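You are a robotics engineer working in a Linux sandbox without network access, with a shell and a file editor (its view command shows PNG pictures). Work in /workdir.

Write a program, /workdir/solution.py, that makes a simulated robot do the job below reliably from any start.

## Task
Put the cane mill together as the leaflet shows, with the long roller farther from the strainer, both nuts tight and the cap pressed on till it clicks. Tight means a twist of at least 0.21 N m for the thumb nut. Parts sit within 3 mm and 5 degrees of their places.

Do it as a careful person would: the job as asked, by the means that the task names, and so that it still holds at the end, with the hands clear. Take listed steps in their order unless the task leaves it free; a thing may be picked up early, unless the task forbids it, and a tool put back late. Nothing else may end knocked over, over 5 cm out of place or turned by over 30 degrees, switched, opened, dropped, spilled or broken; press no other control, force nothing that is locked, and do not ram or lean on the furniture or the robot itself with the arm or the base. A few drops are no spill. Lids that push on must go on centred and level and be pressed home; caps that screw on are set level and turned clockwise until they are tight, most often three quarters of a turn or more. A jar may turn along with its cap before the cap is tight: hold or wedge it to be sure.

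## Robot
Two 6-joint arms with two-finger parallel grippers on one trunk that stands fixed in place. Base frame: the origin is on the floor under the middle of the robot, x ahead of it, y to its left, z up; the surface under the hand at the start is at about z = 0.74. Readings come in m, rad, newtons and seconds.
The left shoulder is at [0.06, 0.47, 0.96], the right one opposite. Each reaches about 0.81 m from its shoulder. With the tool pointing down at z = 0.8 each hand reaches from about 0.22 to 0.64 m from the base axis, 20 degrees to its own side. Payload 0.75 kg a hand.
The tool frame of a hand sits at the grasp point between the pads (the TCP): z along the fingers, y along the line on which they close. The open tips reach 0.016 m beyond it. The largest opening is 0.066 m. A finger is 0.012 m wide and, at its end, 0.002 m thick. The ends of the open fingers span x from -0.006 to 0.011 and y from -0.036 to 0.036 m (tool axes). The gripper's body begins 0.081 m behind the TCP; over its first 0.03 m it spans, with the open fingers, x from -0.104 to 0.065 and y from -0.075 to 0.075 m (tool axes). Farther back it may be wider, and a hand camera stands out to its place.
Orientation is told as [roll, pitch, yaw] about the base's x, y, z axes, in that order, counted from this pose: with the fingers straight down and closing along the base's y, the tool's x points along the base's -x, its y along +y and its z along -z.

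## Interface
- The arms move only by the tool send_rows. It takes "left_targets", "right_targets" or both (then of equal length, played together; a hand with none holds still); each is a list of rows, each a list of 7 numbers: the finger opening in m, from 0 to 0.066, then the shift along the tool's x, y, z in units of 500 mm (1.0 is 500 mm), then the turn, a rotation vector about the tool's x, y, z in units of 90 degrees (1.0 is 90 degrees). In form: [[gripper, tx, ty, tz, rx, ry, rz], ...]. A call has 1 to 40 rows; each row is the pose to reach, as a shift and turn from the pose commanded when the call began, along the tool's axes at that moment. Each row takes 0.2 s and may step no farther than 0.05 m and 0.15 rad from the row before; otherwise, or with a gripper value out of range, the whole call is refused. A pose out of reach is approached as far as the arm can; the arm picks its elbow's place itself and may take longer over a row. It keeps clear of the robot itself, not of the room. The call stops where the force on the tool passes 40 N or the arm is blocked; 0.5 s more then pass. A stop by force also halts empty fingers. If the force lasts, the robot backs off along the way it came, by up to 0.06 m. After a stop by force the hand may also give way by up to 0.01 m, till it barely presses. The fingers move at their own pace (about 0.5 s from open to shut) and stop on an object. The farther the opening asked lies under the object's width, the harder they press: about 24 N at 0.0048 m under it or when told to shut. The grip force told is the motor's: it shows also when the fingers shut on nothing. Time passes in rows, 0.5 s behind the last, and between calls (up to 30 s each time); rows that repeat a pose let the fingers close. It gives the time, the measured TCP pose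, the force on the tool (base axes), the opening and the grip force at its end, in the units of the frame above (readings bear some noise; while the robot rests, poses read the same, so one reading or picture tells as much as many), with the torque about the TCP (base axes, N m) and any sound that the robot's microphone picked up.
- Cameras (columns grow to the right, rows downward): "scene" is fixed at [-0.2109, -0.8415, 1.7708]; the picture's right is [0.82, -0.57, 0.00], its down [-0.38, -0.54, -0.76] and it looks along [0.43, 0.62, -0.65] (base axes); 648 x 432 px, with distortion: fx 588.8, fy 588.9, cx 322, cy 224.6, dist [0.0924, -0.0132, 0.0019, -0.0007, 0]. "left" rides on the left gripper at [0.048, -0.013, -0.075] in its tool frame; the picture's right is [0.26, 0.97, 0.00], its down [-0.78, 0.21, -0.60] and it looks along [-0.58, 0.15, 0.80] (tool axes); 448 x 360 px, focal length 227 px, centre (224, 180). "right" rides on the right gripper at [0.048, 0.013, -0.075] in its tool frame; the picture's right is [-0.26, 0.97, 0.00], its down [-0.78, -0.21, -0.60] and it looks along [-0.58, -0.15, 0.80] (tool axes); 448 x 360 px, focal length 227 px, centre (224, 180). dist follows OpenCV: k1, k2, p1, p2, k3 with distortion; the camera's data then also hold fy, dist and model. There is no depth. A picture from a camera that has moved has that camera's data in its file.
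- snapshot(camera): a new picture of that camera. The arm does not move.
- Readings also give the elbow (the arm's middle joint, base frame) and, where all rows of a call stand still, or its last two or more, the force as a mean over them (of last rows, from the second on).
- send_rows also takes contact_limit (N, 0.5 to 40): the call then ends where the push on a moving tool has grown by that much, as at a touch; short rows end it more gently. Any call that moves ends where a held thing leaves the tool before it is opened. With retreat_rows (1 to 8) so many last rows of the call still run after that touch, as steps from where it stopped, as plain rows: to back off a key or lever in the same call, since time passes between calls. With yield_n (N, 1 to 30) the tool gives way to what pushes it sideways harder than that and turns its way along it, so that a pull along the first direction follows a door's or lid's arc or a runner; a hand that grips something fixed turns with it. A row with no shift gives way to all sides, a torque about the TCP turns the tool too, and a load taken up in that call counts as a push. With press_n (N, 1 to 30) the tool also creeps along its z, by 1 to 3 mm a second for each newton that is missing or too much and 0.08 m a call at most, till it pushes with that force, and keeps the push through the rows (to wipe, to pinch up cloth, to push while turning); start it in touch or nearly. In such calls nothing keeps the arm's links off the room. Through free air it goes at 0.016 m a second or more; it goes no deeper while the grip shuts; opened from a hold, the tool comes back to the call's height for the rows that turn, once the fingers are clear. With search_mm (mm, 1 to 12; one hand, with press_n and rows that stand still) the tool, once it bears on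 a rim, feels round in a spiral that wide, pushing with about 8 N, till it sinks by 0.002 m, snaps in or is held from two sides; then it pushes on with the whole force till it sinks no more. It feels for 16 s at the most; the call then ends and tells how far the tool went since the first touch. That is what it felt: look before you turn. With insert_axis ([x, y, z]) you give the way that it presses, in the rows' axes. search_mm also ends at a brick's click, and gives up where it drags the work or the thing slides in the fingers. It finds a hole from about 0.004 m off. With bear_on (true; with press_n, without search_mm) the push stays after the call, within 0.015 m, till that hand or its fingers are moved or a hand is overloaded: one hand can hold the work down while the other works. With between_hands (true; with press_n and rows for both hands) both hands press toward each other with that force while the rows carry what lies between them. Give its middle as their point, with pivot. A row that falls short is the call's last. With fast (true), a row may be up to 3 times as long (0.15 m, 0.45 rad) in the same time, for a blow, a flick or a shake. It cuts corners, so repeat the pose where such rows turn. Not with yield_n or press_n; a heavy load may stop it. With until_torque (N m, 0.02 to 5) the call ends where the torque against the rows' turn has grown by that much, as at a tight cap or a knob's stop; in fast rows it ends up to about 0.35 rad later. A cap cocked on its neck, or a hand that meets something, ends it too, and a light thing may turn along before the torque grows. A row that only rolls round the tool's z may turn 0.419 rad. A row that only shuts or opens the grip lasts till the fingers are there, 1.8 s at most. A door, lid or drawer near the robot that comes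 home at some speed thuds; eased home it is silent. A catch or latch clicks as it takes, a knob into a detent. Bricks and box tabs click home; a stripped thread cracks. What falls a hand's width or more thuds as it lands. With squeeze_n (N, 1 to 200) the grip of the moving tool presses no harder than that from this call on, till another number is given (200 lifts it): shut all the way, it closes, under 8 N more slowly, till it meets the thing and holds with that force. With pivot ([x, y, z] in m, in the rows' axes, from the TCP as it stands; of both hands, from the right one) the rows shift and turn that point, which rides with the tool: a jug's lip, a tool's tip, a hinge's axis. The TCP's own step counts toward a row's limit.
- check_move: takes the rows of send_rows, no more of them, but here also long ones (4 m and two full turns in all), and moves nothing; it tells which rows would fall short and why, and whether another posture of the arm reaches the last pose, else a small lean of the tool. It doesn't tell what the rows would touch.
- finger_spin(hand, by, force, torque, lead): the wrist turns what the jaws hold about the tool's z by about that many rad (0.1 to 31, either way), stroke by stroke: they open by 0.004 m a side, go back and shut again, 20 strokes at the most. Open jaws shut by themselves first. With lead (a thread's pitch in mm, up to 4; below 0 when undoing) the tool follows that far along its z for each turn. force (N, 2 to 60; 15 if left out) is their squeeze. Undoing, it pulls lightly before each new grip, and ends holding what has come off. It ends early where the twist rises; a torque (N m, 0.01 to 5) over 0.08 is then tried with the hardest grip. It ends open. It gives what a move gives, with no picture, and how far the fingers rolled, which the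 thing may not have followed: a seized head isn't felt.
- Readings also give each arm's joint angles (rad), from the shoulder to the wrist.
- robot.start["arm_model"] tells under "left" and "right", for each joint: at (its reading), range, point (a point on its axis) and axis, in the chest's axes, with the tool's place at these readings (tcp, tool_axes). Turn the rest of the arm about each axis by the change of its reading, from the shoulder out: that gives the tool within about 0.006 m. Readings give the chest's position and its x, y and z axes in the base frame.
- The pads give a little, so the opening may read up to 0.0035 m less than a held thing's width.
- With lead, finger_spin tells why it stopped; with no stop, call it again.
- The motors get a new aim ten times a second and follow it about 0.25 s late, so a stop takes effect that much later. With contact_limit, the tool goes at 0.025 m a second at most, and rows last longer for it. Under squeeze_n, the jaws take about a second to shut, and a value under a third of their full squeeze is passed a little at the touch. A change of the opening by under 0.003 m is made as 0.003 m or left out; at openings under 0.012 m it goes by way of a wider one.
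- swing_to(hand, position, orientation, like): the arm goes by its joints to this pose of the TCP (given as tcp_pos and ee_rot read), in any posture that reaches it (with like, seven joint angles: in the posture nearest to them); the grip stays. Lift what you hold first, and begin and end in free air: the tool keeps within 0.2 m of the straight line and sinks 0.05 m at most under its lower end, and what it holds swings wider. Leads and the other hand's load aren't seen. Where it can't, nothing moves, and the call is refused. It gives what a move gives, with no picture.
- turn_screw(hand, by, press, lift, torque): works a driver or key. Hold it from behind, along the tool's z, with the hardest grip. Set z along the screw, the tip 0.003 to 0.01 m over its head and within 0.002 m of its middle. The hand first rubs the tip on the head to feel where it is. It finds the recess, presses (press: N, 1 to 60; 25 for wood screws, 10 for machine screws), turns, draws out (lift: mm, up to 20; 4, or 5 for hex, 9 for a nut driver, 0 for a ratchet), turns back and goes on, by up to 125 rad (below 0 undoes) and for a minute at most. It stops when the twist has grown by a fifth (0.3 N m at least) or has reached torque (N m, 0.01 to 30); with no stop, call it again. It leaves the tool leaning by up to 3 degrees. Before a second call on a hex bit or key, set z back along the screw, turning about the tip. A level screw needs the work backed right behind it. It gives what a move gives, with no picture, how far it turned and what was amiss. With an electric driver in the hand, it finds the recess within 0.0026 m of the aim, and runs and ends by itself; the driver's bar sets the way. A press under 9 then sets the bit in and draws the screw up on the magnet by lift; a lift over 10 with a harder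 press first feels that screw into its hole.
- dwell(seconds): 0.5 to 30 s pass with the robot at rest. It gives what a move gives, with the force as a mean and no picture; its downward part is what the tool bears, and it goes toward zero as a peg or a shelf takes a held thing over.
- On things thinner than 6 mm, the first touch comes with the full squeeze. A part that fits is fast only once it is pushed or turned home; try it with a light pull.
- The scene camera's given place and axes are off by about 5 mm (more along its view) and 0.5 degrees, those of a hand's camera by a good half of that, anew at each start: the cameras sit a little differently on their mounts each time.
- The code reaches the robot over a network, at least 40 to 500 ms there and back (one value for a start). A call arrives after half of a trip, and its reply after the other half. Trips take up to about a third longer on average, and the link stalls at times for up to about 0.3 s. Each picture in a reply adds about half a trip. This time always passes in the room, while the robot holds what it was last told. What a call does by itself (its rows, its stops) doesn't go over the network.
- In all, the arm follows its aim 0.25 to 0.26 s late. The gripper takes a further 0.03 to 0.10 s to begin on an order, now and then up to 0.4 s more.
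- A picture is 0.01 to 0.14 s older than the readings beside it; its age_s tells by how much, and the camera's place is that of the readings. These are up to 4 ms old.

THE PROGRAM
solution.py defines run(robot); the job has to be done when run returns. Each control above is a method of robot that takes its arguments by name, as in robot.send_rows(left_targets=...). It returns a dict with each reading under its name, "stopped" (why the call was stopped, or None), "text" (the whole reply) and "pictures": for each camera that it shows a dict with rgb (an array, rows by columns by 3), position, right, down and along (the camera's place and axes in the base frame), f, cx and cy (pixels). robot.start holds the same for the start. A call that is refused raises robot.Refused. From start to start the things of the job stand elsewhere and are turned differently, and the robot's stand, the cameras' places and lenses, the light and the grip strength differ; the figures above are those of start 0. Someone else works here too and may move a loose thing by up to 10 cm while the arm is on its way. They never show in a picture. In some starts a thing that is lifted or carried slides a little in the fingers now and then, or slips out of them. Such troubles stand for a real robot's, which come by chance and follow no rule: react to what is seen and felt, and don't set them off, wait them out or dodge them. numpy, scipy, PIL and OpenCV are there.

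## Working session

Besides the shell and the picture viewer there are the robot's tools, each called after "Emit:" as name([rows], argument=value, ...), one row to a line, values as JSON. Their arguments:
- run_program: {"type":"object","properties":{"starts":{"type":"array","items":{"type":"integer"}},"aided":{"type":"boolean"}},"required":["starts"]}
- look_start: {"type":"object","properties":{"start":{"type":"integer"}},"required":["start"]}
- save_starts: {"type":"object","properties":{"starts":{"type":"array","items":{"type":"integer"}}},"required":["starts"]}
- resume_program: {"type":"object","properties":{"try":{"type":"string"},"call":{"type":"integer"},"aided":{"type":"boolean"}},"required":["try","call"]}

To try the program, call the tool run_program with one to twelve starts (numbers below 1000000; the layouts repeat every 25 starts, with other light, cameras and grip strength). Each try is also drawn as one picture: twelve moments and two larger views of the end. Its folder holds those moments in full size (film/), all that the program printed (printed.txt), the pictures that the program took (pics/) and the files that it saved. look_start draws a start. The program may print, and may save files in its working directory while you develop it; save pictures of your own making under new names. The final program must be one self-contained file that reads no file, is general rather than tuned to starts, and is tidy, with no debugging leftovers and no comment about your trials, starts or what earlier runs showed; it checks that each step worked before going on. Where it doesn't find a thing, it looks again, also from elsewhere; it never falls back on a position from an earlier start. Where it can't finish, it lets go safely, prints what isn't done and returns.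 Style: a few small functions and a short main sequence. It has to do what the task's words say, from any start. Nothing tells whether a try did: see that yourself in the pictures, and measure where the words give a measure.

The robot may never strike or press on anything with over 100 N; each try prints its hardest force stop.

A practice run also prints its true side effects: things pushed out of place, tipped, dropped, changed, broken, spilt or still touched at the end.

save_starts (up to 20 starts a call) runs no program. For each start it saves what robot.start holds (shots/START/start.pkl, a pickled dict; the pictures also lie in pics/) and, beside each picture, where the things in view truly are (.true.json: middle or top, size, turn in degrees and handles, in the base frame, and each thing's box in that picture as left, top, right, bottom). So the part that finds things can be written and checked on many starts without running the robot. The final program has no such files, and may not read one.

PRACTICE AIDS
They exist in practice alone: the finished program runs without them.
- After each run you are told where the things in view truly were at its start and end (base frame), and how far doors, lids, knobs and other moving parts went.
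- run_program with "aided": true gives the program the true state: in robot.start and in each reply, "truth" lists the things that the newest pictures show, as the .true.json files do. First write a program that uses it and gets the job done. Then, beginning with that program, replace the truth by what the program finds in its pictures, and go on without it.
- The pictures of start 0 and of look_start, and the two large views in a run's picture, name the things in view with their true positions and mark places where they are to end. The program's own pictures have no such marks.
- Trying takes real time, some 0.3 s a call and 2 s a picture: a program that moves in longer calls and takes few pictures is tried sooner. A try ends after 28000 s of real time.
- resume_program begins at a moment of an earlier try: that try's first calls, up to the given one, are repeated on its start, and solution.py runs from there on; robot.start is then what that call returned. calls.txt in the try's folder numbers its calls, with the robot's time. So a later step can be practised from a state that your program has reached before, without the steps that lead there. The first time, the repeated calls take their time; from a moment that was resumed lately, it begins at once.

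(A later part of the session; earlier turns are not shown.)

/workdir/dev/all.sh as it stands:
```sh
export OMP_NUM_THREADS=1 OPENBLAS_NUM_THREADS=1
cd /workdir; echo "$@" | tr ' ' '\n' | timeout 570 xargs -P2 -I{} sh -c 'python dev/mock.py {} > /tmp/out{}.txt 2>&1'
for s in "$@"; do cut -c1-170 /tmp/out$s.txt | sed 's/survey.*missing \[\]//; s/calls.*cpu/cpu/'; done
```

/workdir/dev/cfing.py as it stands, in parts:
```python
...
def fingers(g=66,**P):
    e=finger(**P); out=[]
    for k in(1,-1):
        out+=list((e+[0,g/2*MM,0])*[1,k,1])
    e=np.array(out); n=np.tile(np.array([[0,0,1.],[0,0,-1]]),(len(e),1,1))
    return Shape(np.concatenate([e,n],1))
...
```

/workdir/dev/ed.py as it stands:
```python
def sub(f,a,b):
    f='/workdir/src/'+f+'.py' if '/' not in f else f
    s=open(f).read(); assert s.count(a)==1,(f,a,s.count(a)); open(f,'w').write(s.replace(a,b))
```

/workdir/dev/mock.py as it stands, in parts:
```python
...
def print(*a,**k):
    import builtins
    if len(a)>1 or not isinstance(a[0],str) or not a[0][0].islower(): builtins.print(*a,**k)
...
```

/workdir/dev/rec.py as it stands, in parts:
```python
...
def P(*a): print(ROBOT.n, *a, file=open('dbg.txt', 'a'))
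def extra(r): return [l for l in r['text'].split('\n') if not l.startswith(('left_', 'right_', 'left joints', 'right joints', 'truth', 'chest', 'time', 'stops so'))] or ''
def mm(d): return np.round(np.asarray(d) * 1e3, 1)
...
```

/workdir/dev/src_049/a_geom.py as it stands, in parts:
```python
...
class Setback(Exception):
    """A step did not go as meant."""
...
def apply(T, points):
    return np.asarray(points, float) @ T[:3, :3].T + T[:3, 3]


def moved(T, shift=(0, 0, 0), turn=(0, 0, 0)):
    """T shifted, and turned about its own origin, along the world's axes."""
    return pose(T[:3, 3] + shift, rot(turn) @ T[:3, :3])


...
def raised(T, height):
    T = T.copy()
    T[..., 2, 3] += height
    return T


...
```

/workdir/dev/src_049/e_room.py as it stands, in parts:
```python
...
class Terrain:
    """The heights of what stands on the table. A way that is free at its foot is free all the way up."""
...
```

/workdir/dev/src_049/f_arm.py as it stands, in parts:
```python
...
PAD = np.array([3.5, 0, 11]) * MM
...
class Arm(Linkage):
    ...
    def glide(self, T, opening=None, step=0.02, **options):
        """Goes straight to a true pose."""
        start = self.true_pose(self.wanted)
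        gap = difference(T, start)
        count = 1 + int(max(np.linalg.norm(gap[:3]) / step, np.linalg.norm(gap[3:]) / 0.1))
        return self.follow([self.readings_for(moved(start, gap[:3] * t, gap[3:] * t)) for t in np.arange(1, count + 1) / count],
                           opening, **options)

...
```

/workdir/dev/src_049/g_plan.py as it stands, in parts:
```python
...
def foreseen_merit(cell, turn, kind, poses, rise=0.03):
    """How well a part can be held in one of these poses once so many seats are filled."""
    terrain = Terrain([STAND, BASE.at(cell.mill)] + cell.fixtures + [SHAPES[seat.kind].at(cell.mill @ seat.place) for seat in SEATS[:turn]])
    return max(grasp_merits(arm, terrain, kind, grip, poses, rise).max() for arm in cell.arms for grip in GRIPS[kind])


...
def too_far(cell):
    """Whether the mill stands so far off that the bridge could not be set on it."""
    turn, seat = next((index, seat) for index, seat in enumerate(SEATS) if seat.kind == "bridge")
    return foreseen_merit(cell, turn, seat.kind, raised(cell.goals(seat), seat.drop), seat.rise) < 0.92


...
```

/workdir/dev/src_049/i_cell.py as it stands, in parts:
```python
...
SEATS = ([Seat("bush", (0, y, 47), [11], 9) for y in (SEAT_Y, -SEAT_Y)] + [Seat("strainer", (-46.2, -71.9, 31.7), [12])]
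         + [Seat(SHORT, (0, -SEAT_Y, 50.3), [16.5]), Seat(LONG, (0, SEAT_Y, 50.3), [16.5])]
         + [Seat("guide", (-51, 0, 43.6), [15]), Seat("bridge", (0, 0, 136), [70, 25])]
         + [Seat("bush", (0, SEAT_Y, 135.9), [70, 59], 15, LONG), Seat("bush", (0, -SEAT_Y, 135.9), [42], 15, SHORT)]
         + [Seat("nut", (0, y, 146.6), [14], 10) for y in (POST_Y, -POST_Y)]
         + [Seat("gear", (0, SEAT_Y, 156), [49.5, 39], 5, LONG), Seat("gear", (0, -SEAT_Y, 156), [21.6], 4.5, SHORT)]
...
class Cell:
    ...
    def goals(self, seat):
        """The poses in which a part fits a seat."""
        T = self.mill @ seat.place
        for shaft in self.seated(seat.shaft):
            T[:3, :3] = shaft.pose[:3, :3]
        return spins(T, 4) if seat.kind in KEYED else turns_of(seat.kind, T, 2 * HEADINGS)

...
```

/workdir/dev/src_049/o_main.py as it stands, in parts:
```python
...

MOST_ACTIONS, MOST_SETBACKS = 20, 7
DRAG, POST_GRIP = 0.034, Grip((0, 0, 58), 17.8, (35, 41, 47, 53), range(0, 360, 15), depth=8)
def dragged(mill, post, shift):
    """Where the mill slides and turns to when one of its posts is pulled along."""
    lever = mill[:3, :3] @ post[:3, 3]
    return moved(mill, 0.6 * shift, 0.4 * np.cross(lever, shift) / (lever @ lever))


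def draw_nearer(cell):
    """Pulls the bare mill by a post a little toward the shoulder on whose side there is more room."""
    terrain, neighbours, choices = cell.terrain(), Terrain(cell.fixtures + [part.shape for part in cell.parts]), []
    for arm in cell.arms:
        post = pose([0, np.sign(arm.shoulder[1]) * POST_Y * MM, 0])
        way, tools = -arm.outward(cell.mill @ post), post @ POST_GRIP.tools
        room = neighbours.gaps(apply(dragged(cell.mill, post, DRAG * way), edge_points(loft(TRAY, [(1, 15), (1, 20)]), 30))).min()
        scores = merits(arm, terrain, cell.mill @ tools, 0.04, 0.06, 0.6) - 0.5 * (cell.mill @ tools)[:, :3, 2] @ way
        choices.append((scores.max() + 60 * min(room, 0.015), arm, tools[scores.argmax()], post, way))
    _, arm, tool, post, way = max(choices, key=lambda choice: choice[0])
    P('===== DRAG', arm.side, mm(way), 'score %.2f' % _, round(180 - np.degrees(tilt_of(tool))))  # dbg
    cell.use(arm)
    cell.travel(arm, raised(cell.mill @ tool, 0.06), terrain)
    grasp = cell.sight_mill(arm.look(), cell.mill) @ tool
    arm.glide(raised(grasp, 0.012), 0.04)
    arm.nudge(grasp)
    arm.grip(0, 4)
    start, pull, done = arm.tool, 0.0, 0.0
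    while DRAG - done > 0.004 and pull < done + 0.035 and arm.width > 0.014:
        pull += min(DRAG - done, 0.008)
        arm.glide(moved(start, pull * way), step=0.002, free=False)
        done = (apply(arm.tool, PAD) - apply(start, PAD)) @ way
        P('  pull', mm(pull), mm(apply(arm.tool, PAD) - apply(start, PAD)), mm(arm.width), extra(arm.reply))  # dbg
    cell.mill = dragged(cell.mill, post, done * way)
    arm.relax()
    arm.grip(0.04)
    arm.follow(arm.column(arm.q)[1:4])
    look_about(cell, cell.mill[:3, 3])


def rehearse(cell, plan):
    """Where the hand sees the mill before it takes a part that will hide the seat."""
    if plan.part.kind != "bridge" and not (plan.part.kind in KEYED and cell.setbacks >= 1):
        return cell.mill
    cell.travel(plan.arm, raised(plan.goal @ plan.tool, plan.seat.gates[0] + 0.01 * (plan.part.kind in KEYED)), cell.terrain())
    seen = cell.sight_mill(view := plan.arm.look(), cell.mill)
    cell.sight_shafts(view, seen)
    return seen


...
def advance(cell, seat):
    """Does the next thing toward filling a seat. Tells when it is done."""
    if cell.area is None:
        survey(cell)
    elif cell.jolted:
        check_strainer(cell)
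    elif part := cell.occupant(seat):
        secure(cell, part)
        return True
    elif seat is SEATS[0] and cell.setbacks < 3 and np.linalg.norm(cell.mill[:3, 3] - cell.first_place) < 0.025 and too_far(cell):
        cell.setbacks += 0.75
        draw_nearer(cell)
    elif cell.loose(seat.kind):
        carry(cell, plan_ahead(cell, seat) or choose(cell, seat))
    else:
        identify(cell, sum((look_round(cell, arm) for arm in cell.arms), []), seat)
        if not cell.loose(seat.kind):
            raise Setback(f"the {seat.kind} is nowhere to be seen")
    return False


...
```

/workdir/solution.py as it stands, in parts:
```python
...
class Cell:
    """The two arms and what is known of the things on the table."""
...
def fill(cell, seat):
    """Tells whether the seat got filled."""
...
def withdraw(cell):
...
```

```bash
cd /workdir; sed -n 54,72p src/i_cell.py | cut -c1-200; grep -n "def glide" -A26 src/*.py | cut -c1-200; grep -n "def send" -A30 src/*arm*.py | cut -c1-200; sed -n 574,582p runs/050_start313/dbg.txt | cut -c1-200; sed -n 296,326p runs/050_start318/dbg.txt | cut -c1-200
```

```text
class Cell:
    """The two arms and what is known of the things on the table."""

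    def __init__(self, robot):
        self.arms = [Arm(robot, side) for side in ("left", "right")]
        self.busy, self.hold, self.left, self.jolted = self.arms[1], None, list(SEATS), False
        self.mill, self.first_place, self.table, self.area, self.parts, self.fixtures = None, None, None, None, [], []
        self.setbacks, self.dice, self.tumbled, self.rollers_told = 0, np.random.default_rng(0), set(), False

    def whim(self):
        """A chance share in a choice's score, so that a way that fails is not tried over and over."""
        return self.dice.uniform(0, 0.12 * self.setbacks)

    def loose(self, kind):
        return [part for part in self.parts if part.kind == kind and not part.seat]

    def seated(self, kind):
        return [part for part in self.parts if part.kind == kind and part.seat]

src/f_arm.py:121:    def glide(self, T, opening=None, step=0.02, **options):
src/f_arm.py-122-        """Goes straight to a true pose."""
src/f_arm.py-123-        start = self.true_pose(self.wanted)
src/f_arm.py-124-        gap = difference(T, start)
src/f_arm.py-125-        count = 1 + int(max(np.linalg.norm(gap[:3]) / step, np.linalg.norm(gap[3:]) / 0.1))
src/f_arm.py-126-        return self.follow([self.readings_for(moved(start, gap[:3] * t, gap[3:] * t)) for t in np.arange(1, count + 1) / count],
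src/f_arm.py-127-                           opening, **options)
src/f_arm.py-128-
src/f_arm.py-129-    @property
src/f_arm.py-130-    def steepest(self):
src/f_arm.py-131-        """The least angle that the shoulder can rise to. Overloaded, it can only hold and sink."""
src/f_arm.py-132-        return self.q[1] if self.moment(self.q + self.misreading(self.q), self.burden) > SHOULDER_TORQUE else -np.inf
src/f_arm.py-133-
src/f_arm.py-134-    def column(self, q):
src/f_arm.py-135-        """Readings from q upward, a rung apart: straight up where the arm can, else in the shoulder's arc or the elbow's."""
src/f_arm.py-136-        path, steepest = [q], self.steepest
src/f_arm.py-137-        while len(path) <= RUNGS[-1]:
src/f_arm.py-138-            T = self.true_pose(q)
src/f_arm.py-139-            higher = self.backward(raised(T, RUNG)) - self.misreading(q)
src/f_arm.py-140-            if self.ease(higher) < -0.15 or higher[2] < min(q[2], LIFTING_BEND + 0.05) or (self.burden and higher[1] > q[1] - 0.008):
src/f_arm.py-141-                higher = self.levelled(q - [0, RUNG / 0.55, 0, 0, 0, 0], T[2, :3])
src/f_arm.py-142-            if higher[1] < steepest:
src/f_arm.py-143-                higher = self.levelled(np.r_[q[:2], np.clip(q[2] - RUNG / 0.25, LIFTING_BEND, q[2]), q[3:]], T[2, :3])
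src/f_arm.py-144-            path.append(q := higher if self.ease(higher) > min(self.ease(q), -0.3) else q)
src/f_arm.py-145-        return path
src/f_arm.py-146-
src/f_arm.py-147-    def crossing(self, start, end, level, swerve):
71:    def send(self, aims, openings, **options):
72-        origin = inverse(self.forward(self.aim))
73-        shifts = [origin @ self.forward(aim) for aim in aims]
74-        rows = [[opening, *T[:3, 3] / 0.5, *rotvec(T) / (np.pi / 2)] for opening, T in zip(openings, shifts)]
75-        try:
76-            self.read(self.robot.send_rows(**{self.side + "_targets": np.array(rows, float).tolist()}, **options))
77-        except self.robot.Refused as refusal:
78-            raise Setback(f"a move was refused: {refusal}") from None
79-        self.aim, self.opening = aims[-1], openings[-1]
80-        self.clicked |= any(sound in str(self.reply.get("heard")) for sound in ("click", "snap"))
81-        if "heard" in self.reply["text"]: P('HEARD', extra(self.reply))  # dbg
82-        stopped = self.reply["stopped"] or ("the arm fell short" if "out of reach" in self.reply["text"] else None)
83-        if self.q[2] < STRAIGHT_ELBOW - 0.04:
84-            stopped = self.refold()
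85-        if stopped:
86-            P('STOPPED', stopped, extra(self.reply))  # dbg
87-            self.reset()
88-        return stopped
89-
90-    def refold(self):
91-        """Brings an elbow that has swung past straight back to its usual side."""
92-        q = bent(self.q, 0.6) - [0, 0.04, 0, 0, 0, 0]
93-        T = self.forward(q)
94-        orientation = Rotation.from_matrix(T[:3, :3] @ FINGERS_DOWN.T).as_euler("xyz")
95-        with contextlib.suppress(self.robot.Refused):
96-            self.read(self.robot.swing_to(hand=self.side, position=T[:3, 3].tolist(), orientation=orientation.tolist(),
97-                                          like=np.insert(q * self.signs, 2, 0).tolist()))
98-        return "the elbow swung past straight"
99-
100-    def follow(self, path, opening=None, pace=0.8, free=True, **options):
101-        """Goes through joint readings. In free air, the readings at the end correct the aim."""
847 ===== gear right seat score 1.59 w 26.0 from [ 368.6 -262.3  741. ] tilts [10, 10] t 2418.5
847  travel risk 1.1 56 8
851  see [  -0.7    0.6   -1.4   -0.4    0.8 -528.3] f 0.71
851 #ck 12 real 4977
851 ===== gear right seat score 1.62 w 26.0 from [ 367.9 -261.7  739.6] tilts [10, 10] t 2437.4
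851  travel risk 1.0 92 5
856  see [-0.6 -0.8 -0.4 -2.2  1.6  3.6] f 0.70
858  see [ 0.1 -0.   0.1  0.9 -0.8 -1.3] f 0.65
860  grasp err [ 0.5  0.2 -0.3  3.2  3.5 -3.3]
562  sink 12.0 [[0.3, 0.5, 10.2]] [4.2 3.1 0.8]
564  sink 3.5 [[0.5, 0.5, 2.4]] [5.1 4.3 1.6]
566 #ck 5 real 2755
567  placed [  0.3   0.1   1.    3.3  -3.9 -15.1] f 0.56 0.70
567   TRUTH [0.421, -0.101, 0.824] -90.0 0 [0.784, 0.864]
567 #ck 6 real 2756
567  relay 348 first 1.25 onward -1.00 sequel 0.00 0.23 [355.6 130. ]
567 ===== bridge left RELAY score 0.00 w 48.0 from [398.5 276.7 739.7] tilts [0, 0] t 1861.1
569  travel risk 0.2 39 1
573  see [ 11.9  14.5   5.4   0.6   0.2 -71.7] f 0.09
573 SETBACK the bridge is not where it was
588  recheck mill [-0.4  1.8 -0.9 -0.3  0.2 -1.1] f 0.61 780
588  found bridge False f 0.68 [467.9 324.7 737.3] 1
588 #ck 6 real 2830
588  relay 348 first 1.04 onward -1.00 sequel 0.00 0.22 [355.6 130. ]
588 ===== bridge left RELAY score 0.00 w 33.0 from [467.9 324.7 737.3] tilts [1, 0] t 2040.3
588  travel risk 0.2 59 1
592  see [-2.9  0.7  2.3  2.6 13.4 -1.7] f 0.84
594  see [ 0.   0.1  0.1 -2.1  8.7 -0. ] f 0.83
596  grasp err [ 0.6 -1.6  0.2 -2.3 -9.7 -0.3]
596   TRUTH [0.467, 0.326, 0.745] -78.0 0 [0.74, 0.751]
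597  lift moment 7.9
599  hand [-0.4 -1.5  0.1  0.   9.9 -2.8] f 0.82 w 32.1
599  slid 1.6
599  goal merit 0.92 hazard 0.00
599  travel risk 1.1 12 3
602   wide 0.74 -> 0.75
604  put down [355.6 130.  740. ] [ 1.1 -0.6  0.8 -4.  -7.3 -8.4]
606 #ck 6 real 2893
606  relay 348 first 0.81 onward 1.42 sequel 1.39 0.99 [ 580.6 -500. ]
606 ===== bridge right RELAY score 0.61 w 48.0 from [356.7 129.4 740. ] tilts [41, 41] t 1983.0
```

```bash
cd /workdir; python - <<'E'
import sys; sys.path.insert(0,'dev')
from ed import sub
sub('o_main','''    """Pulls the bare mill by a post a little toward the shoulder on whose side there is more room."""
    terrain, neighbours, choices = cell.terrain(), Terrain(cell.fixtures + [part.shape for part in cell.parts]), []
    for arm in cell.arms:
''','''    """Pulls the bare mill by a post a little toward the shoulder on whose side there is more room, and keeps to that side."""
    terrain, neighbours, choices = cell.terrain(), Terrain(cell.fixtures + [part.shape for part in cell.parts]), []
    for arm in cell.drags[:1] or cell.arms:
''')
sub('o_main','''    start, pull, done = arm.tool, 0.0, 0.0
    while DRAG - done > 0.004 and pull < done + 0.035 and arm.width > 0.014:
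        pull += min(DRAG - done, 0.008)
        arm.glide(moved(start, pull * way), step=0.002, free=False)
        done = (apply(arm.tool, PAD) - apply(start, PAD)) @ way
        P('  pull', mm(pull), mm(apply(arm.tool, PAD) - apply(start, PAD)), mm(arm.width), extra(arm.reply))  # dbg
    cell.mill = dragged(cell.mill, post, done * way)
''','''    cell.drags.append(arm)
    cell.mill = dragged(cell.mill, post, pull_along(arm, way) * way)
''')
sub('o_main','''def draw_nearer(cell):
''','''def pull_along(arm, way):
    """Tells about how far the post came along, which is less if it slid out of the fingers."""
    start, pull, done = arm.tool, 0.0, 0.0
    with contextlib.suppress(Setback):
        while DRAG - done > 0.004 and pull < done + 0.035 and arm.width > 0.014:
            pull += min(DRAG - done, 0.008)
            arm.glide(moved(start, pull * way), step=0.002, free=False)
            done = (apply(arm.tool, PAD) - apply(start, PAD)) @ way
            P('  pull', mm(pull), mm(apply(arm.tool, PAD) - apply(start, PAD)), mm(arm.width), extra(arm.reply))  # dbg
        return done
    return done / 2


def draw_nearer(cell):
''')
sub('o_main','''    elif seat is SEATS[0] and cell.setbacks < 3 and np.linalg.norm(cell.mill[:3, 3] - cell.first_place) < 0.025 and too_far(cell):
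        cell.setbacks += 0.75
        draw_nearer(cell)
''','''    elif seat is SEATS[0] and may_drag(cell) and too_far(cell):
        draw_nearer(cell)
''')
sub('o_main','''def rehearse(cell, plan):
''','''def may_drag(cell):
    return len(cell.drags) < MOST_DRAGS and cell.setbacks < 3 and np.linalg.norm(cell.mill[:3, 3] - cell.first_place) < 0.025


def rehearse(cell, plan):
''')
sub('o_main','MOST_ACTIONS, MOST_SETBACKS = 20, 7','MOST_ACTIONS, MOST_SETBACKS, MOST_DRAGS = 20, 7, 5')
sub('i_cell','self.busy, self.hold, self.left, self.jolted = self.arms[1], None, list(SEATS), False','self.busy, self.hold, self.left, self.jolted, self.drags = self.arms[1], None, list(SEATS), False, []')
E
sed -n 100,120p src/f_arm.py | cut -c1-200; grep -n "def relax" -A12 src/f_arm.py | cut -c1-200; grep -n "def grip" -A12 src/f_arm.py | cut -c1-200;  grep -n "def reset" -A8 src/f_arm.py | cut -c1-200; cat build.py | head -60
```

```text
    def follow(self, path, opening=None, pace=0.8, free=True, **options):
        """Goes through joint readings. In free air, the readings at the end correct the aim."""
        aims, opening, self.runs = [self.aim], self.opening if opening is None else opening, np.zeros(6)
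        self.bias = self.bias * ((np.ptp([self.wanted, *path], axis=0) < LONG_RUN) | (self.burden > 0))
        for q in path:
            q = np.clip(bent(q, LEAST_BEND), *(self.limits + np.outer([1, -2, 1, 1, 1, 1], [0.015, -0.015])).T)
            heading = self.heading_for(q)
            self.heading, self.runs = heading, self.runs * (heading == self.heading) + (q - self.wanted) * heading
            taut = self.wanted - self.slack(self.wanted, self.heading)
            if np.abs(taut - aims[-1]).max() > 0.012:
                aims += self.steps(aims[-1], taut, 1.0)
            aims += self.steps(aims[-1], q - self.slack(q, self.heading), pace)
            self.wanted = q
        aims += aims[-1:] * SETTLING_ROWS
        for first in range(1, len(aims), MOST_ROWS):
            batch = aims[first:first + MOST_ROWS]
            if stopped := self.send(batch, [opening] * len(batch), **options):
                raise Setback(stopped)
        if free:
            self.relax()

239:    def relax(self):
240-        """Takes the pose that the tool has come to in free air as the one wanted.
241-
242-        A Kalman filter shares out the lag between the pose commanded, which rows only shift, and the joints' friction.
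243-        """
244-        J, lag = self.fixed_jacobian(), self.q - self.aim - self.slack(self.q, self.heading) + self.bias
245-        noise = (np.where(self.runs > LONG_RUN, 0.004, 0.02) + self.burden * np.array([0, 0.01, 0.002, 0, 0.002, 0])) ** 2
246-        weights = np.linalg.inv(self.doubt + J * noise @ J.T)
247-        friction = noise * (J.T @ weights @ J @ lag)
248-        self.doubt = self.doubt - self.doubt @ weights @ self.doubt + DRIFT
249-        self.wanted, self.aim, self.bias, self.runs = self.q, self.aim + lag - friction, np.clip(friction, -0.04, 0.04), np.zeros(6)
250-
251-    def attainable(self, descent):
256:    def grip(self, opening, rows=3):
257-        self.send([self.aim] * rows, [opening] * rows)
258-
259-    def view(self, picture, q):
260-        view = View(picture, self.mount)
261-        view.mask = finger_mask(view, self.width)
262-        view.arm, view.q, view.camera = self, q, self.true_pose(q) @ self.mount
263-        view.picture = picture  # dbg
264-        return view
265-
266-    def snapshot(self):
267-        picture = self.robot.snapshot(camera=self.side)["pictures"][self.side]
268-        self.q = self.sharpened(self.q, camera_pose(picture) @ inverse(self.given_mount))
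30:    def reset(self):
31-        """Starts afresh from the readings, which tell the pose commanded only roughly."""
32-        (self.heading, self.bias, self.runs), self.wanted, self.aim = np.zeros((3, 6)), self.q, self.q
33-        self.doubt = 0.015 ** 2 * self.fixed_jacobian() @ self.fixed_jacobian().T + DRIFT
34-
35-    def fixed_jacobian(self):
36-        return self.jacobian(self.q, apply(inverse(self.forward(self.q)), self.shoulder))
37-
38-    def read(self, reply):
import sys,glob
args=[a for a in sys.argv[1:] if a!='--final']
text=''.join(open(f).read() for f in sorted(glob.glob('/workdir/src/*.py')))
if '--final' in sys.argv: text=''.join(l for l in text.splitlines(True) if not l.rstrip().endswith('# dbg'))
for n in args: text+='\n\n'+open(f'/workdir/dev/{n}.py').read()
compile(text,'solution.py','exec')
open('/workdir/solution.py','w').write(text)
```

```bash
cd /workdir; cat dev/x24.py; cat > dev/x25.py <<'E'
def carry(cell, plan):
    turn, seat = next((index, seat) for index, seat in enumerate(SEATS) if seat.kind == "bridge")
    print("drags", [a.side for a in cell.drags], "mill", mm(cell.mill[:3, 3]), "first", mm(cell.first_place),
          "merit", foreseen_merit(cell, turn, seat.kind, raised(cell.goals(seat), seat.drop), seat.rise))
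    cell.setbacks = 99
    raise Setback("stop")
E
python build.py rec world aid x25; sh dev/all.sh 19 2>&1 | tail -12 | cut -c1-200
```

```text
def job(robot, minutes):
    global advance
    t0 = time.time(); cell = Cell(robot); plain = advance; S = dict(jolt=True)
    def advance(cell, seat):
        if time.time() - t0 > 60 * minutes or os.path.exists('/workdir/dev/stop'): raise TimeUp
        if cell.area is not None: checkpoint('%d real %.0f' % (SEATS.index(seat), time.time() - t0), cell=cell, k=SEATS.index(seat)); robot.save()
        if seat.kind == 'cap' and S.pop('jolt', False): cell.jolted = True
        return plain(cell, seat)
    try:
        while cell.left and fill(cell, cell.left[0]): cell.left.pop(0)
        print('left', [s.kind for s in cell.left])
    except TimeUp: print('time up at', cell.left[0].kind)
    withdraw(cell)
def wrong_mesh(chance):
    mesh, lower = Insertion.mesh, Insertion.lower; S = dict(on=np.random.default_rng(int(time.time() * 1e3) % 2 ** 31).random() < chance, skip=False)
    def mesh2(self, other):
        if not S['on']: return mesh(self, other)
        S['on'], S['skip'] = False, True; print('INJECTED wrong mesh'); P('INJECT wrong mesh')
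        hold, roller = self.hold, self.cell.seated(self.seat.shaft)[0]
        hold.sink(0.016); hold.arm.relax()
        turn = wrap(np.pi / 12 + .16 - yaw_of(inverse(self.cell.mill) @ other.pose) - yaw_of(self.place), np.pi / 6)
        self.place, roller.pose = self.place @ pose(yaw=turn), roller.pose @ pose(yaw=turn)
        for share in (0.5, 1): hold.step(0.013, share * (turn + np.clip(turn, -0.05, 0.05)) * UP)
        hold.goal = hold.goal @ pose(yaw=turn); hold.step(0.0125); hold.step(0.007, free=False)
    def lower2(self, probe):
        if S['skip']: S['skip'] = False
        else: lower(self, probe)
    Insertion.mesh, Insertion.lower = mesh2, lower2
def experiment(r): wrong_mesh(.35); job(r, 85)
## 19  sim 2083 cpu 96 MB 319
   ===== DRAG right [-806.2 -591.6    0. ] score 1.87 53
   ===== short roller left RELAY score 0.62 w 15.6 from [680.9  85.5 739.6] tilts [53, 53] t 245
   ===== bridge left RELAY score 0.68 w 48.0 from [528.9 245.2 740.8] tilts [0, 0] t 774
```

```bash
cd /workdir; cat > dev/x25.py <<'E'
def experiment(r):
    global carry
    def carry(cell, plan):
        turn, seat = next((index, seat) for index, seat in enumerate(SEATS) if seat.kind == "bridge")
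        print("drags", [a.side for a in cell.drags], "mill", mm(cell.mill[:3, 3]), "first", mm(cell.first_place),
              "merit", foreseen_merit(cell, turn, seat.kind, raised(cell.goals(seat), seat.drop), seat.rise))
        raise TimeUp
    cell = Cell(r)
    try: fill(cell, SEATS[0])
    except TimeUp: pass
    withdraw(cell)
E
grep -n "class TimeUp" dev/*.py | head -3; python build.py rec world aid x25; grep -c TimeUp solution.py; grep -n "class TimeUp" solution.py
```

```text
dev/aid.py:8:class TimeUp(BaseException): pass
5
2528:class TimeUp(BaseException): pass
```

Emit:
run_program(starts=[319,369,394], aided=true)

```text
start 319: the program ran to its end; ended at 411 s after 126 calls; force stops 0; side effects: none; picture: runs/051_start319/film.png
truly, at the start (base frame, m): bronze bush middle [0.359, 0.262, 0.75], turned 82.0 degrees; bronze bush middle [0.396, 0.337, 0.75], turned 129.0 degrees; bronze bush middle [0.533, -0.463, 0.75], turned -27.0 degrees; bronze bush middle [0.36, -0.289, 0.75], turned 138.0 degrees; juice strainer middle [0.394, -0.033, 0.76], turned -154.0 degrees; feed guide middle [0.417, 0.2, 0.78], turned 95.0 degrees; long roller middle [0.493, 0.247, 0.818], turned -138.0 degrees; mill gear middle [0.682, -0.334, 0.751], turned 50.0 degrees; short roller middle [0.682, 0.091, 0.804], turned -53.0 degrees; mill gear middle [0.449, -0.297, 0.751], turned -138.0 degrees; mill bridge middle [0.53, 0.25, 0.745], turned -93.0 degrees; mill crank middle [0.581, -0.184, 0.769], turned -24.0 degrees; thumb nut middle [0.51, 0.4, 0.748], turned -107.0 degrees; thumb nut middle [0.481, -0.196, 0.748], turned 4.0 degrees; shaft cap middle [0.393, -0.158, 0.748], turned 172.0 degrees; cane mill base middle [0.552,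 0.0, 0.82], turned -90.0 degrees
truly, at the end (base frame, m): bronze bush middle [0.359, 0.262, 0.75], turned 82.0 degrees; bronze bush middle [0.396, 0.337, 0.75], turned 129.0 degrees; bronze bush middle [0.533, -0.463, 0.75], turned -27.0 degrees; bronze bush middle [0.36, -0.289, 0.75], turned 138.0 degrees; juice strainer middle [0.394, -0.033, 0.76], turned -154.0 degrees; feed guide middle [0.417, 0.2, 0.78], turned 95.0 degrees; long roller middle [0.493, 0.247, 0.818], turned -138.0 degrees; mill gear middle [0.682, -0.334, 0.751], turned 50.0 degrees; short roller middle [0.682, 0.091, 0.804], turned -53.0 degrees; mill gear middle [0.449, -0.297, 0.751], turned -138.0 degrees; mill bridge middle [0.53, 0.25, 0.745], turned -93.0 degrees; mill crank middle [0.581, -0.184, 0.769], turned -24.0 degrees; thumb nut middle [0.51, 0.4, 0.748], turned -107.0 degrees; thumb nut middle [0.481, -0.196, 0.748], turned 4.0 degrees; shaft cap middle [0.393, -0.158, 0.748], turned 172.0 degrees
drags ['right'] mill [555.2 -16.7 740. ] first [568.8  -6.2 740. ] merit 1.0
calls 126 real s 386 cpu 50

start 369: the program ran to its end; ended at 792 s after 251 calls; force stops 0; side effects: none; picture: runs/051_start369/film.png
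truly, at the start (base frame, m): bronze bush middle [0.359, 0.262, 0.75], turned 82.0 degrees; bronze bush middle [0.396, 0.337, 0.75], turned 129.0 degrees; bronze bush middle [0.533, -0.463, 0.75], turned -27.0 degrees; bronze bush middle [0.36, -0.289, 0.75], turned 138.0 degrees; juice strainer middle [0.394, -0.033, 0.76], turned -154.0 degrees; feed guide middle [0.417, 0.2, 0.78], turned 95.0 degrees; long roller middle [0.493, 0.247, 0.818], turned -138.0 degrees; mill gear middle [0.682, -0.334, 0.751], turned 50.0 degrees; short roller middle [0.682, 0.091, 0.804], turned -53.0 degrees; mill gear middle [0.449, -0.297, 0.751], turned -138.0 degrees; mill bridge middle [0.53, 0.25, 0.745], turned -93.0 degrees; mill crank middle [0.582, -0.184, 0.769], turned -24.0 degrees; thumb nut middle [0.51, 0.4, 0.748], turned -107.0 degrees; thumb nut middle [0.481, -0.196, 0.748], turned 4.0 degrees; shaft cap middle [0.393, -0.158, 0.748], turned 172.0 degrees; cane mill base middle [0.552, 0.0, 0.82], turned -90.0 degrees
truly, at the end (base frame, m): bronze bush middle [0.359, 0.262, 0.75], turned 82.0 degrees; bronze bush middle [0.533, -0.463, 0.75], turned -27.0 degrees; bronze bush middle [0.36, -0.289, 0.75], turned 138.0 degrees; juice strainer middle [0.394, -0.033, 0.76], turned -154.0 degrees; feed guide middle [0.417, 0.2, 0.78], turned 95.0 degrees; long roller middle [0.493, 0.247, 0.818], turned -138.0 degrees; mill gear middle [0.682, -0.334, 0.751], turned 50.0 degrees; short roller middle [0.682, 0.091, 0.804], turned -53.0 degrees; mill gear middle [0.449, -0.297, 0.751], turned -138.0 degrees; mill bridge middle [0.53, 0.25, 0.745], turned -93.0 degrees; mill crank middle [0.582, -0.184, 0.769], turned -24.0 degrees; thumb nut middle [0.481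, -0.196, 0.748], turned 4.0 degrees; shaft cap middle [0.393, -0.158, 0.748], turned 172.0 degrees
drags ['right'] mill [556.2 -14.9 740. ] first [569.7  -5.3 740. ] merit 0.9998707929903125
calls 251 real s 778 cpu 134

start 394: the program ran to its end; ended at 399 s after 143 calls; force stops 0; side effects: none; picture: runs/051_start394/film.png
truly, at the start (base frame, m): bronze bush middle [0.359, 0.262, 0.75], turned 82.0 degrees; bronze bush middle [0.396, 0.337, 0.75], turned 129.0 degrees; bronze bush middle [0.533, -0.463, 0.75], turned -27.0 degrees; bronze bush middle [0.36, -0.289, 0.75], turned 138.0 degrees; juice strainer middle [0.394, -0.033, 0.76], turned -154.0 degrees; feed guide middle [0.417, 0.2, 0.78], turned 95.0 degrees; long roller middle [0.493, 0.247, 0.818], turned -138.0 degrees; mill gear middle [0.682, -0.334, 0.751], turned 50.0 degrees; short roller middle [0.682, 0.091, 0.804], turned -53.0 degrees; mill gear middle [0.449, -0.297, 0.751], turned -138.0 degrees; mill bridge middle [0.53, 0.25, 0.745], turned -93.0 degrees; mill crank middle [0.582, -0.184, 0.769], turned -24.0 degrees; thumb nut middle [0.51, 0.4, 0.748], turned -107.0 degrees; thumb nut middle [0.481, -0.196, 0.748], turned 4.0 degrees; shaft cap middle [0.393, -0.158, 0.748], turned 172.0 degrees; roller holder middle [0.63, 0.275, 0.752], turned -90.0 degrees
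truly, at the end (base frame, m): bronze bush middle [0.533, -0.463, 0.75], turned -27.0 degrees; bronze bush middle [0.36, -0.289, 0.75], turned 138.0 degrees; juice strainer middle [0.394, -0.033, 0.76], turned -154.0 degrees; feed guide middle [0.417, 0.2, 0.78], turned 95.0 degrees; long roller middle [0.493, 0.247, 0.818], turned -138.0 degrees; mill gear middle [0.682, -0.334, 0.751], turned 50.0 degrees; short roller middle [0.682, 0.091, 0.804], turned -53.0 degrees; mill gear middle [0.449, -0.297, 0.751], turned -138.0 degrees; mill bridge middle [0.53, 0.25, 0.745], turned -93.0 degrees; mill crank middle [0.582, -0.184, 0.769], turned -24.0 degrees; thumb nut middle [0.481, -0.196, 0.748], turned 4.0 degrees; shaft cap middle [0.393, -0.158, 0.748], turned 172.0 degrees
drags ['right', 'right'] mill [551.1 -20.3 740. ] first [568.9  -6.2 740. ] merit 1.0
calls 143 real s 386 cpu 37
```

```bash
cd /workdir; for s in 319 369 394; do echo == $s; grep -n "DRAG\|pull\|STOPPED\|SETBACK\|recheck\|found\|survey" runs/051_start$s/dbg.txt | cut -c1-150; done; head -30 runs/051_start369/dbg.txt | cut -c1-170
```

```text
== 319
5:80  found bridge False f 0.64 [529.8 244.  739.2] 0
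6:80  found crank False f 0.64 [ 530.4 -169.1  740.1] 0
7:80  found gear False f 0.54 [ 445.1 -302.4  741.1] 0
8:80  found gear False f 0.54 [ 445.1 -302.4  741.1] 0
9:80  found bush False f 0.72 [ 356.5 -294.1  740.3] 0
10:80  found bush False f 0.72 [396.6 331.7 738.5] 0
11:80  found bush False f 0.70 [359.3 256.7 738.9] 0
12:80  found bush False f 0.65 [ 527.5 -469.   739.3] 0
13:80  found cap False f 0.83 [ 390.2 -163.7  740.1] 0
14:80  found strainer False f 0.76 [392.8 -38.5 740.6] 0
15:80  found short roller False f 0.57 [681.5  83.  738.5] 0
16:80  found long roller False f 0.57 [681.5  83.  738.5] 0
17:80  found guide False f 0.56 [418.5 194.3 739.9] 0
18:80  found nut False f 0.74 [510.7 394.6 739.4] 0
19:80  found nut False f 0.68 [ 479.2 -202.   738.8] 0
20:80  found gear False f 0.54 [ 445.1 -302.4  741.1] 0
21:80  found gear False f 0.44 [ 677.6 -340.4  738.9] 0
22:80  found short roller False f 0.57 [681.5  83.  738.5] 0
23:80  found long roller False f 0.53 [494.5 240.3 738.6] 0
24:80  found guide False f 0.56 [418.5 194.3 739.9] 0
25:80  found gear True f 0.44 [ 677.6 -340.4  738.9] 0
27:95 ===== DRAG right [-807.3 -590.2    0. ] score 1.87 53
29:102   pull 8.0 [-4.  -1.6  0.4] 17.3 
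30:103   pull 16.0 [-12.   -4.    0.9] 17.3 
31:104   pull 24.0 [-19.4  -6.4   1.2] 17.6 
32:105   pull 32.0 [-27.4  -9.1   2.8] 17.6 
33:106   pull 38.6 [-32.4 -11.1   3.3] 17.6 
34:124  recheck mill [  2.2   1.1   0.6   0.    1.4 -16.6] f 0.55 1971
== 369
5:82  found bridge False f 0.64 [530.7 245.3 739.9] 0
6:82  found crank False f 0.56 [ 532.2 -168.3  739.2] 0
7:82  found gear False f 0.57 [ 446.9 -301.4  738.8] 0
8:82  found gear False f 0.57 [ 446.9 -301.4  738.8] 0
9:82  found bush False f 0.77 [396.6 332.7 741.6] 0
10:82  found bush False f 0.73 [ 358.  -294.   739.2] 0
11:82  found bush False f 0.72 [359.6 258.3 740.4] 0
12:82  found bush False f 0.63 [ 530.5 -468.8  737. ] 0
13:82  found cap False f 0.84 [ 391.6 -162.8  739.3] 0
14:82  found strainer False f 0.72 [394.1 -37.2 738.9] 0
15:82  found short roller False f 0.59 [494.8 242.3 740.4] 0
16:82  found long roller False f 0.44 [682.7  85.6 740.7] 0
17:82  found guide False f 0.60 [419.  196.3 740. ] 0
18:82  found nut False f 0.74 [511.8 395.8 739.2] 0
19:82  found nut False f 0.71 [ 480.1 -201.3  738.5] 0
20:82  found crank False f 0.56 [ 532.2 -168.3  739.2] 0
21:82  found gear False f 0.57 [ 446.9 -301.4  738.8] 0
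22:82  found gear False f 0.45 [ 680.2 -339.8  737. ] 0
23:82  found long roller False f 0.44 [682.7  85.6 740.7] 0
24:82  found long roller True f 0.44 [682.7  85.6 740.7] 0
26:94  found gear True f 0.45 [ 680.2 -339.8  737. ] 0
28:110  found gear True f 0.45 [ 680.2 -339.8  737. ] 0
30:172  found gear False f 0.44 [ 679.9 -339.3  737. ] 0
31:172  found gear False f 0.44 [ 679.9 -339.3  737. ] 0
32:172  found gear True f 0.44 [ 679.9 -339.3  737. ] 0
34:188  found gear True f 0.44 [ 679.9 -339.3  737. ] 0
36:204 ===== DRAG right [-806.9 -590.6    0. ] score 1.87 53
38:211   pull 8.0 [-4.3 -1.5  0.8] 17.2 
39:212   pull 16.0 [-12.2  -4.1   0.9] 17.2 
40:213   pull 24.0 [-19.5  -6.6   1.1] 17.2 
41:214   pull 32.0 [-27.3  -9.8   1.7] 17.6 
42:215   pull 38.2 [-31.9 -11.    3. ] 17.6 
43:233  recheck mill [  2.1   1.8  -1.    5.4   2.1 -14.8] f 0.55 1948
44:233  found gear False f 0.00 [-2.7  1.3 -7.8] 0
45:233  found gear False f 0.00 [-2.7  1.3 -7.8] 0
46:233  found gear True f 0.17 [ 472.6 -187.   762.5] 49
47:233  found gear True f 0.17 [ 472.6 -187.   762.5] 49
48:249  recheck mill [-0.5 -1.3  0.3  0.8  2.6 -1.5] f 0.56 1763
49:249  found gear False f 0.14 [431.3 154.4 809.1] 0
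50:249  found gear False f 0.14 [431.3 154.4 809.1] 0
51:249  found gear True f 0.21 [437.1 165.3 824.4] 93
52:249  found gear True f 0.21 [437.1 165.3 824.4] 93
== 394
5:82  found bridge False f 0.68 [530.  244.  738.9] 0
6:82  found crank False f 0.64 [ 531.1 -169.2  740.1] 0
7:82  found gear False f 0.64 [ 445.3 -302.5  741. ] 0
8:82  found gear False f 0.57 [ 677.7 -340.9  738.8] 0
9:82  found bush False f 0.83 [ 356.5 -294.4  740.8] 0
10:82  found bush False f 0.82 [396.9 331.7 738.6] 0
11:82  found bush False f 0.79 [359.6 256.9 739. ] 0
12:82  found bush False f 0.72 [ 527.7 -468.9  739.4] 0
13:82  found cap False f 0.87 [ 390.4 -163.7  740.2] 0
14:82  found strainer False f 0.76 [393.  -38.4 740.4] 0
15:82  found short roller False f 0.63 [494.5 241.2 738.7] 0
16:82  found long roller False f 0.62 [681.8  83.6 739. ] 0
17:82  found guide False f 0.68 [418.3 194.9 739.1] 0
18:82  found nut False f 0.76 [511.  394.7 739.2] 0
19:82  found nut False f 0.75 [ 479.1 -202.4  739.5] 0
20:82  found gear False f 0.57 [ 677.7 -340.9  738.8] 0
21:82 ===== DRAG right [-807.2 -590.3    0. ] score 1.87 53
23:90   pull 8.0 [-5.4 -2.3  0.5] 17.7 
24:91   pull 16.0 [-12.7  -4.7   0.9] 17.7 
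25:92   pull 24.0 [-20.6  -7.3   1.4] 17.9 
26:93   pull 32.0 [-28.   -9.5   2.5] 17.7 
27:94 STOPPED stopped in row 5 (right hand): the held thing left the tool; the commanded pose is now the measured one ['stopped in row 5 (right hand):
28:112  recheck mill [ -1.6  -1.1   0.3   0.    1.3 -34.6] f 0.60 1948
29:112 ===== DRAG right [-802.4 -596.8    0. ] score 1.74 53
31:120   pull 8.0 [-3.4 -1.7  1. ] 17.7 
32:121   pull 16.0 [-11.1  -4.9   1.4] 17.7 
33:122   pull 24.0 [-16.4  -9.3   2.6] 17.7 
34:123   pull 32.0 [-22.2 -12.8   3. ] 17.7 
35:124   pull 40.0 [-27.4 -18.8   4.3] 17.7 
36:141  recheck mill [ 6.6  3.9 -0.1 -1.1  0.5 11.7] f 0.60 1956
45 mill seen [584.2   8. ] -20.7 0.7152125573176522
82 calib 28 rms [2.1 3.2] [570.1  -4.7]
82 calib 28 rms [1.9 1.7] [569.5  -5.1]
82 calib 28 rms [1.7 1.3] [569.7  -5.3]
82  found bridge False f 0.64 [530.7 245.3 739.9] 0
82  found crank False f 0.56 [ 532.2 -168.3  739.2] 0
82  found gear False f 0.57 [ 446.9 -301.4  738.8] 0
82  found gear False f 0.57 [ 446.9 -301.4  738.8] 0
82  found bush False f 0.77 [396.6 332.7 741.6] 0
82  found bush False f 0.73 [ 358.  -294.   739.2] 0
82  found bush False f 0.72 [359.6 258.3 740.4] 0
82  found bush False f 0.63 [ 530.5 -468.8  737. ] 0
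82  found cap False f 0.84 [ 391.6 -162.8  739.3] 0
82  found strainer False f 0.72 [394.1 -37.2 738.9] 0
82  found short roller False f 0.59 [494.8 242.3 740.4] 0
82  found long roller False f 0.44 [682.7  85.6 740.7] 0
82  found guide False f 0.60 [419.  196.3 740. ] 0
82  found nut False f 0.74 [511.8 395.8 739.2] 0
82  found nut False f 0.71 [ 480.1 -201.3  738.5] 0
82  found crank False f 0.56 [ 532.2 -168.3  739.2] 0
82  found gear False f 0.57 [ 446.9 -301.4  738.8] 0
82  found gear False f 0.45 [ 680.2 -339.8  737. ] 0
82  found long roller False f 0.44 [682.7  85.6 740.7] 0
82  found long roller True f 0.44 [682.7  85.6 740.7] 0
94   closer f 0.59 [683.6  84.7 738.8] 0
94  found gear True f 0.45 [ 680.2 -339.8  737. ] 0
110   closer f 0.45 [ 680.7 -339.3  734.7] 0
110  found gear True f 0.45 [ 680.2 -339.8  737. ] 0
126   closer f 0.45 [ 680.6 -339.1  735.2] 0
172  found gear False f 0.44 [ 679.9 -339.3  737. ] 0
```

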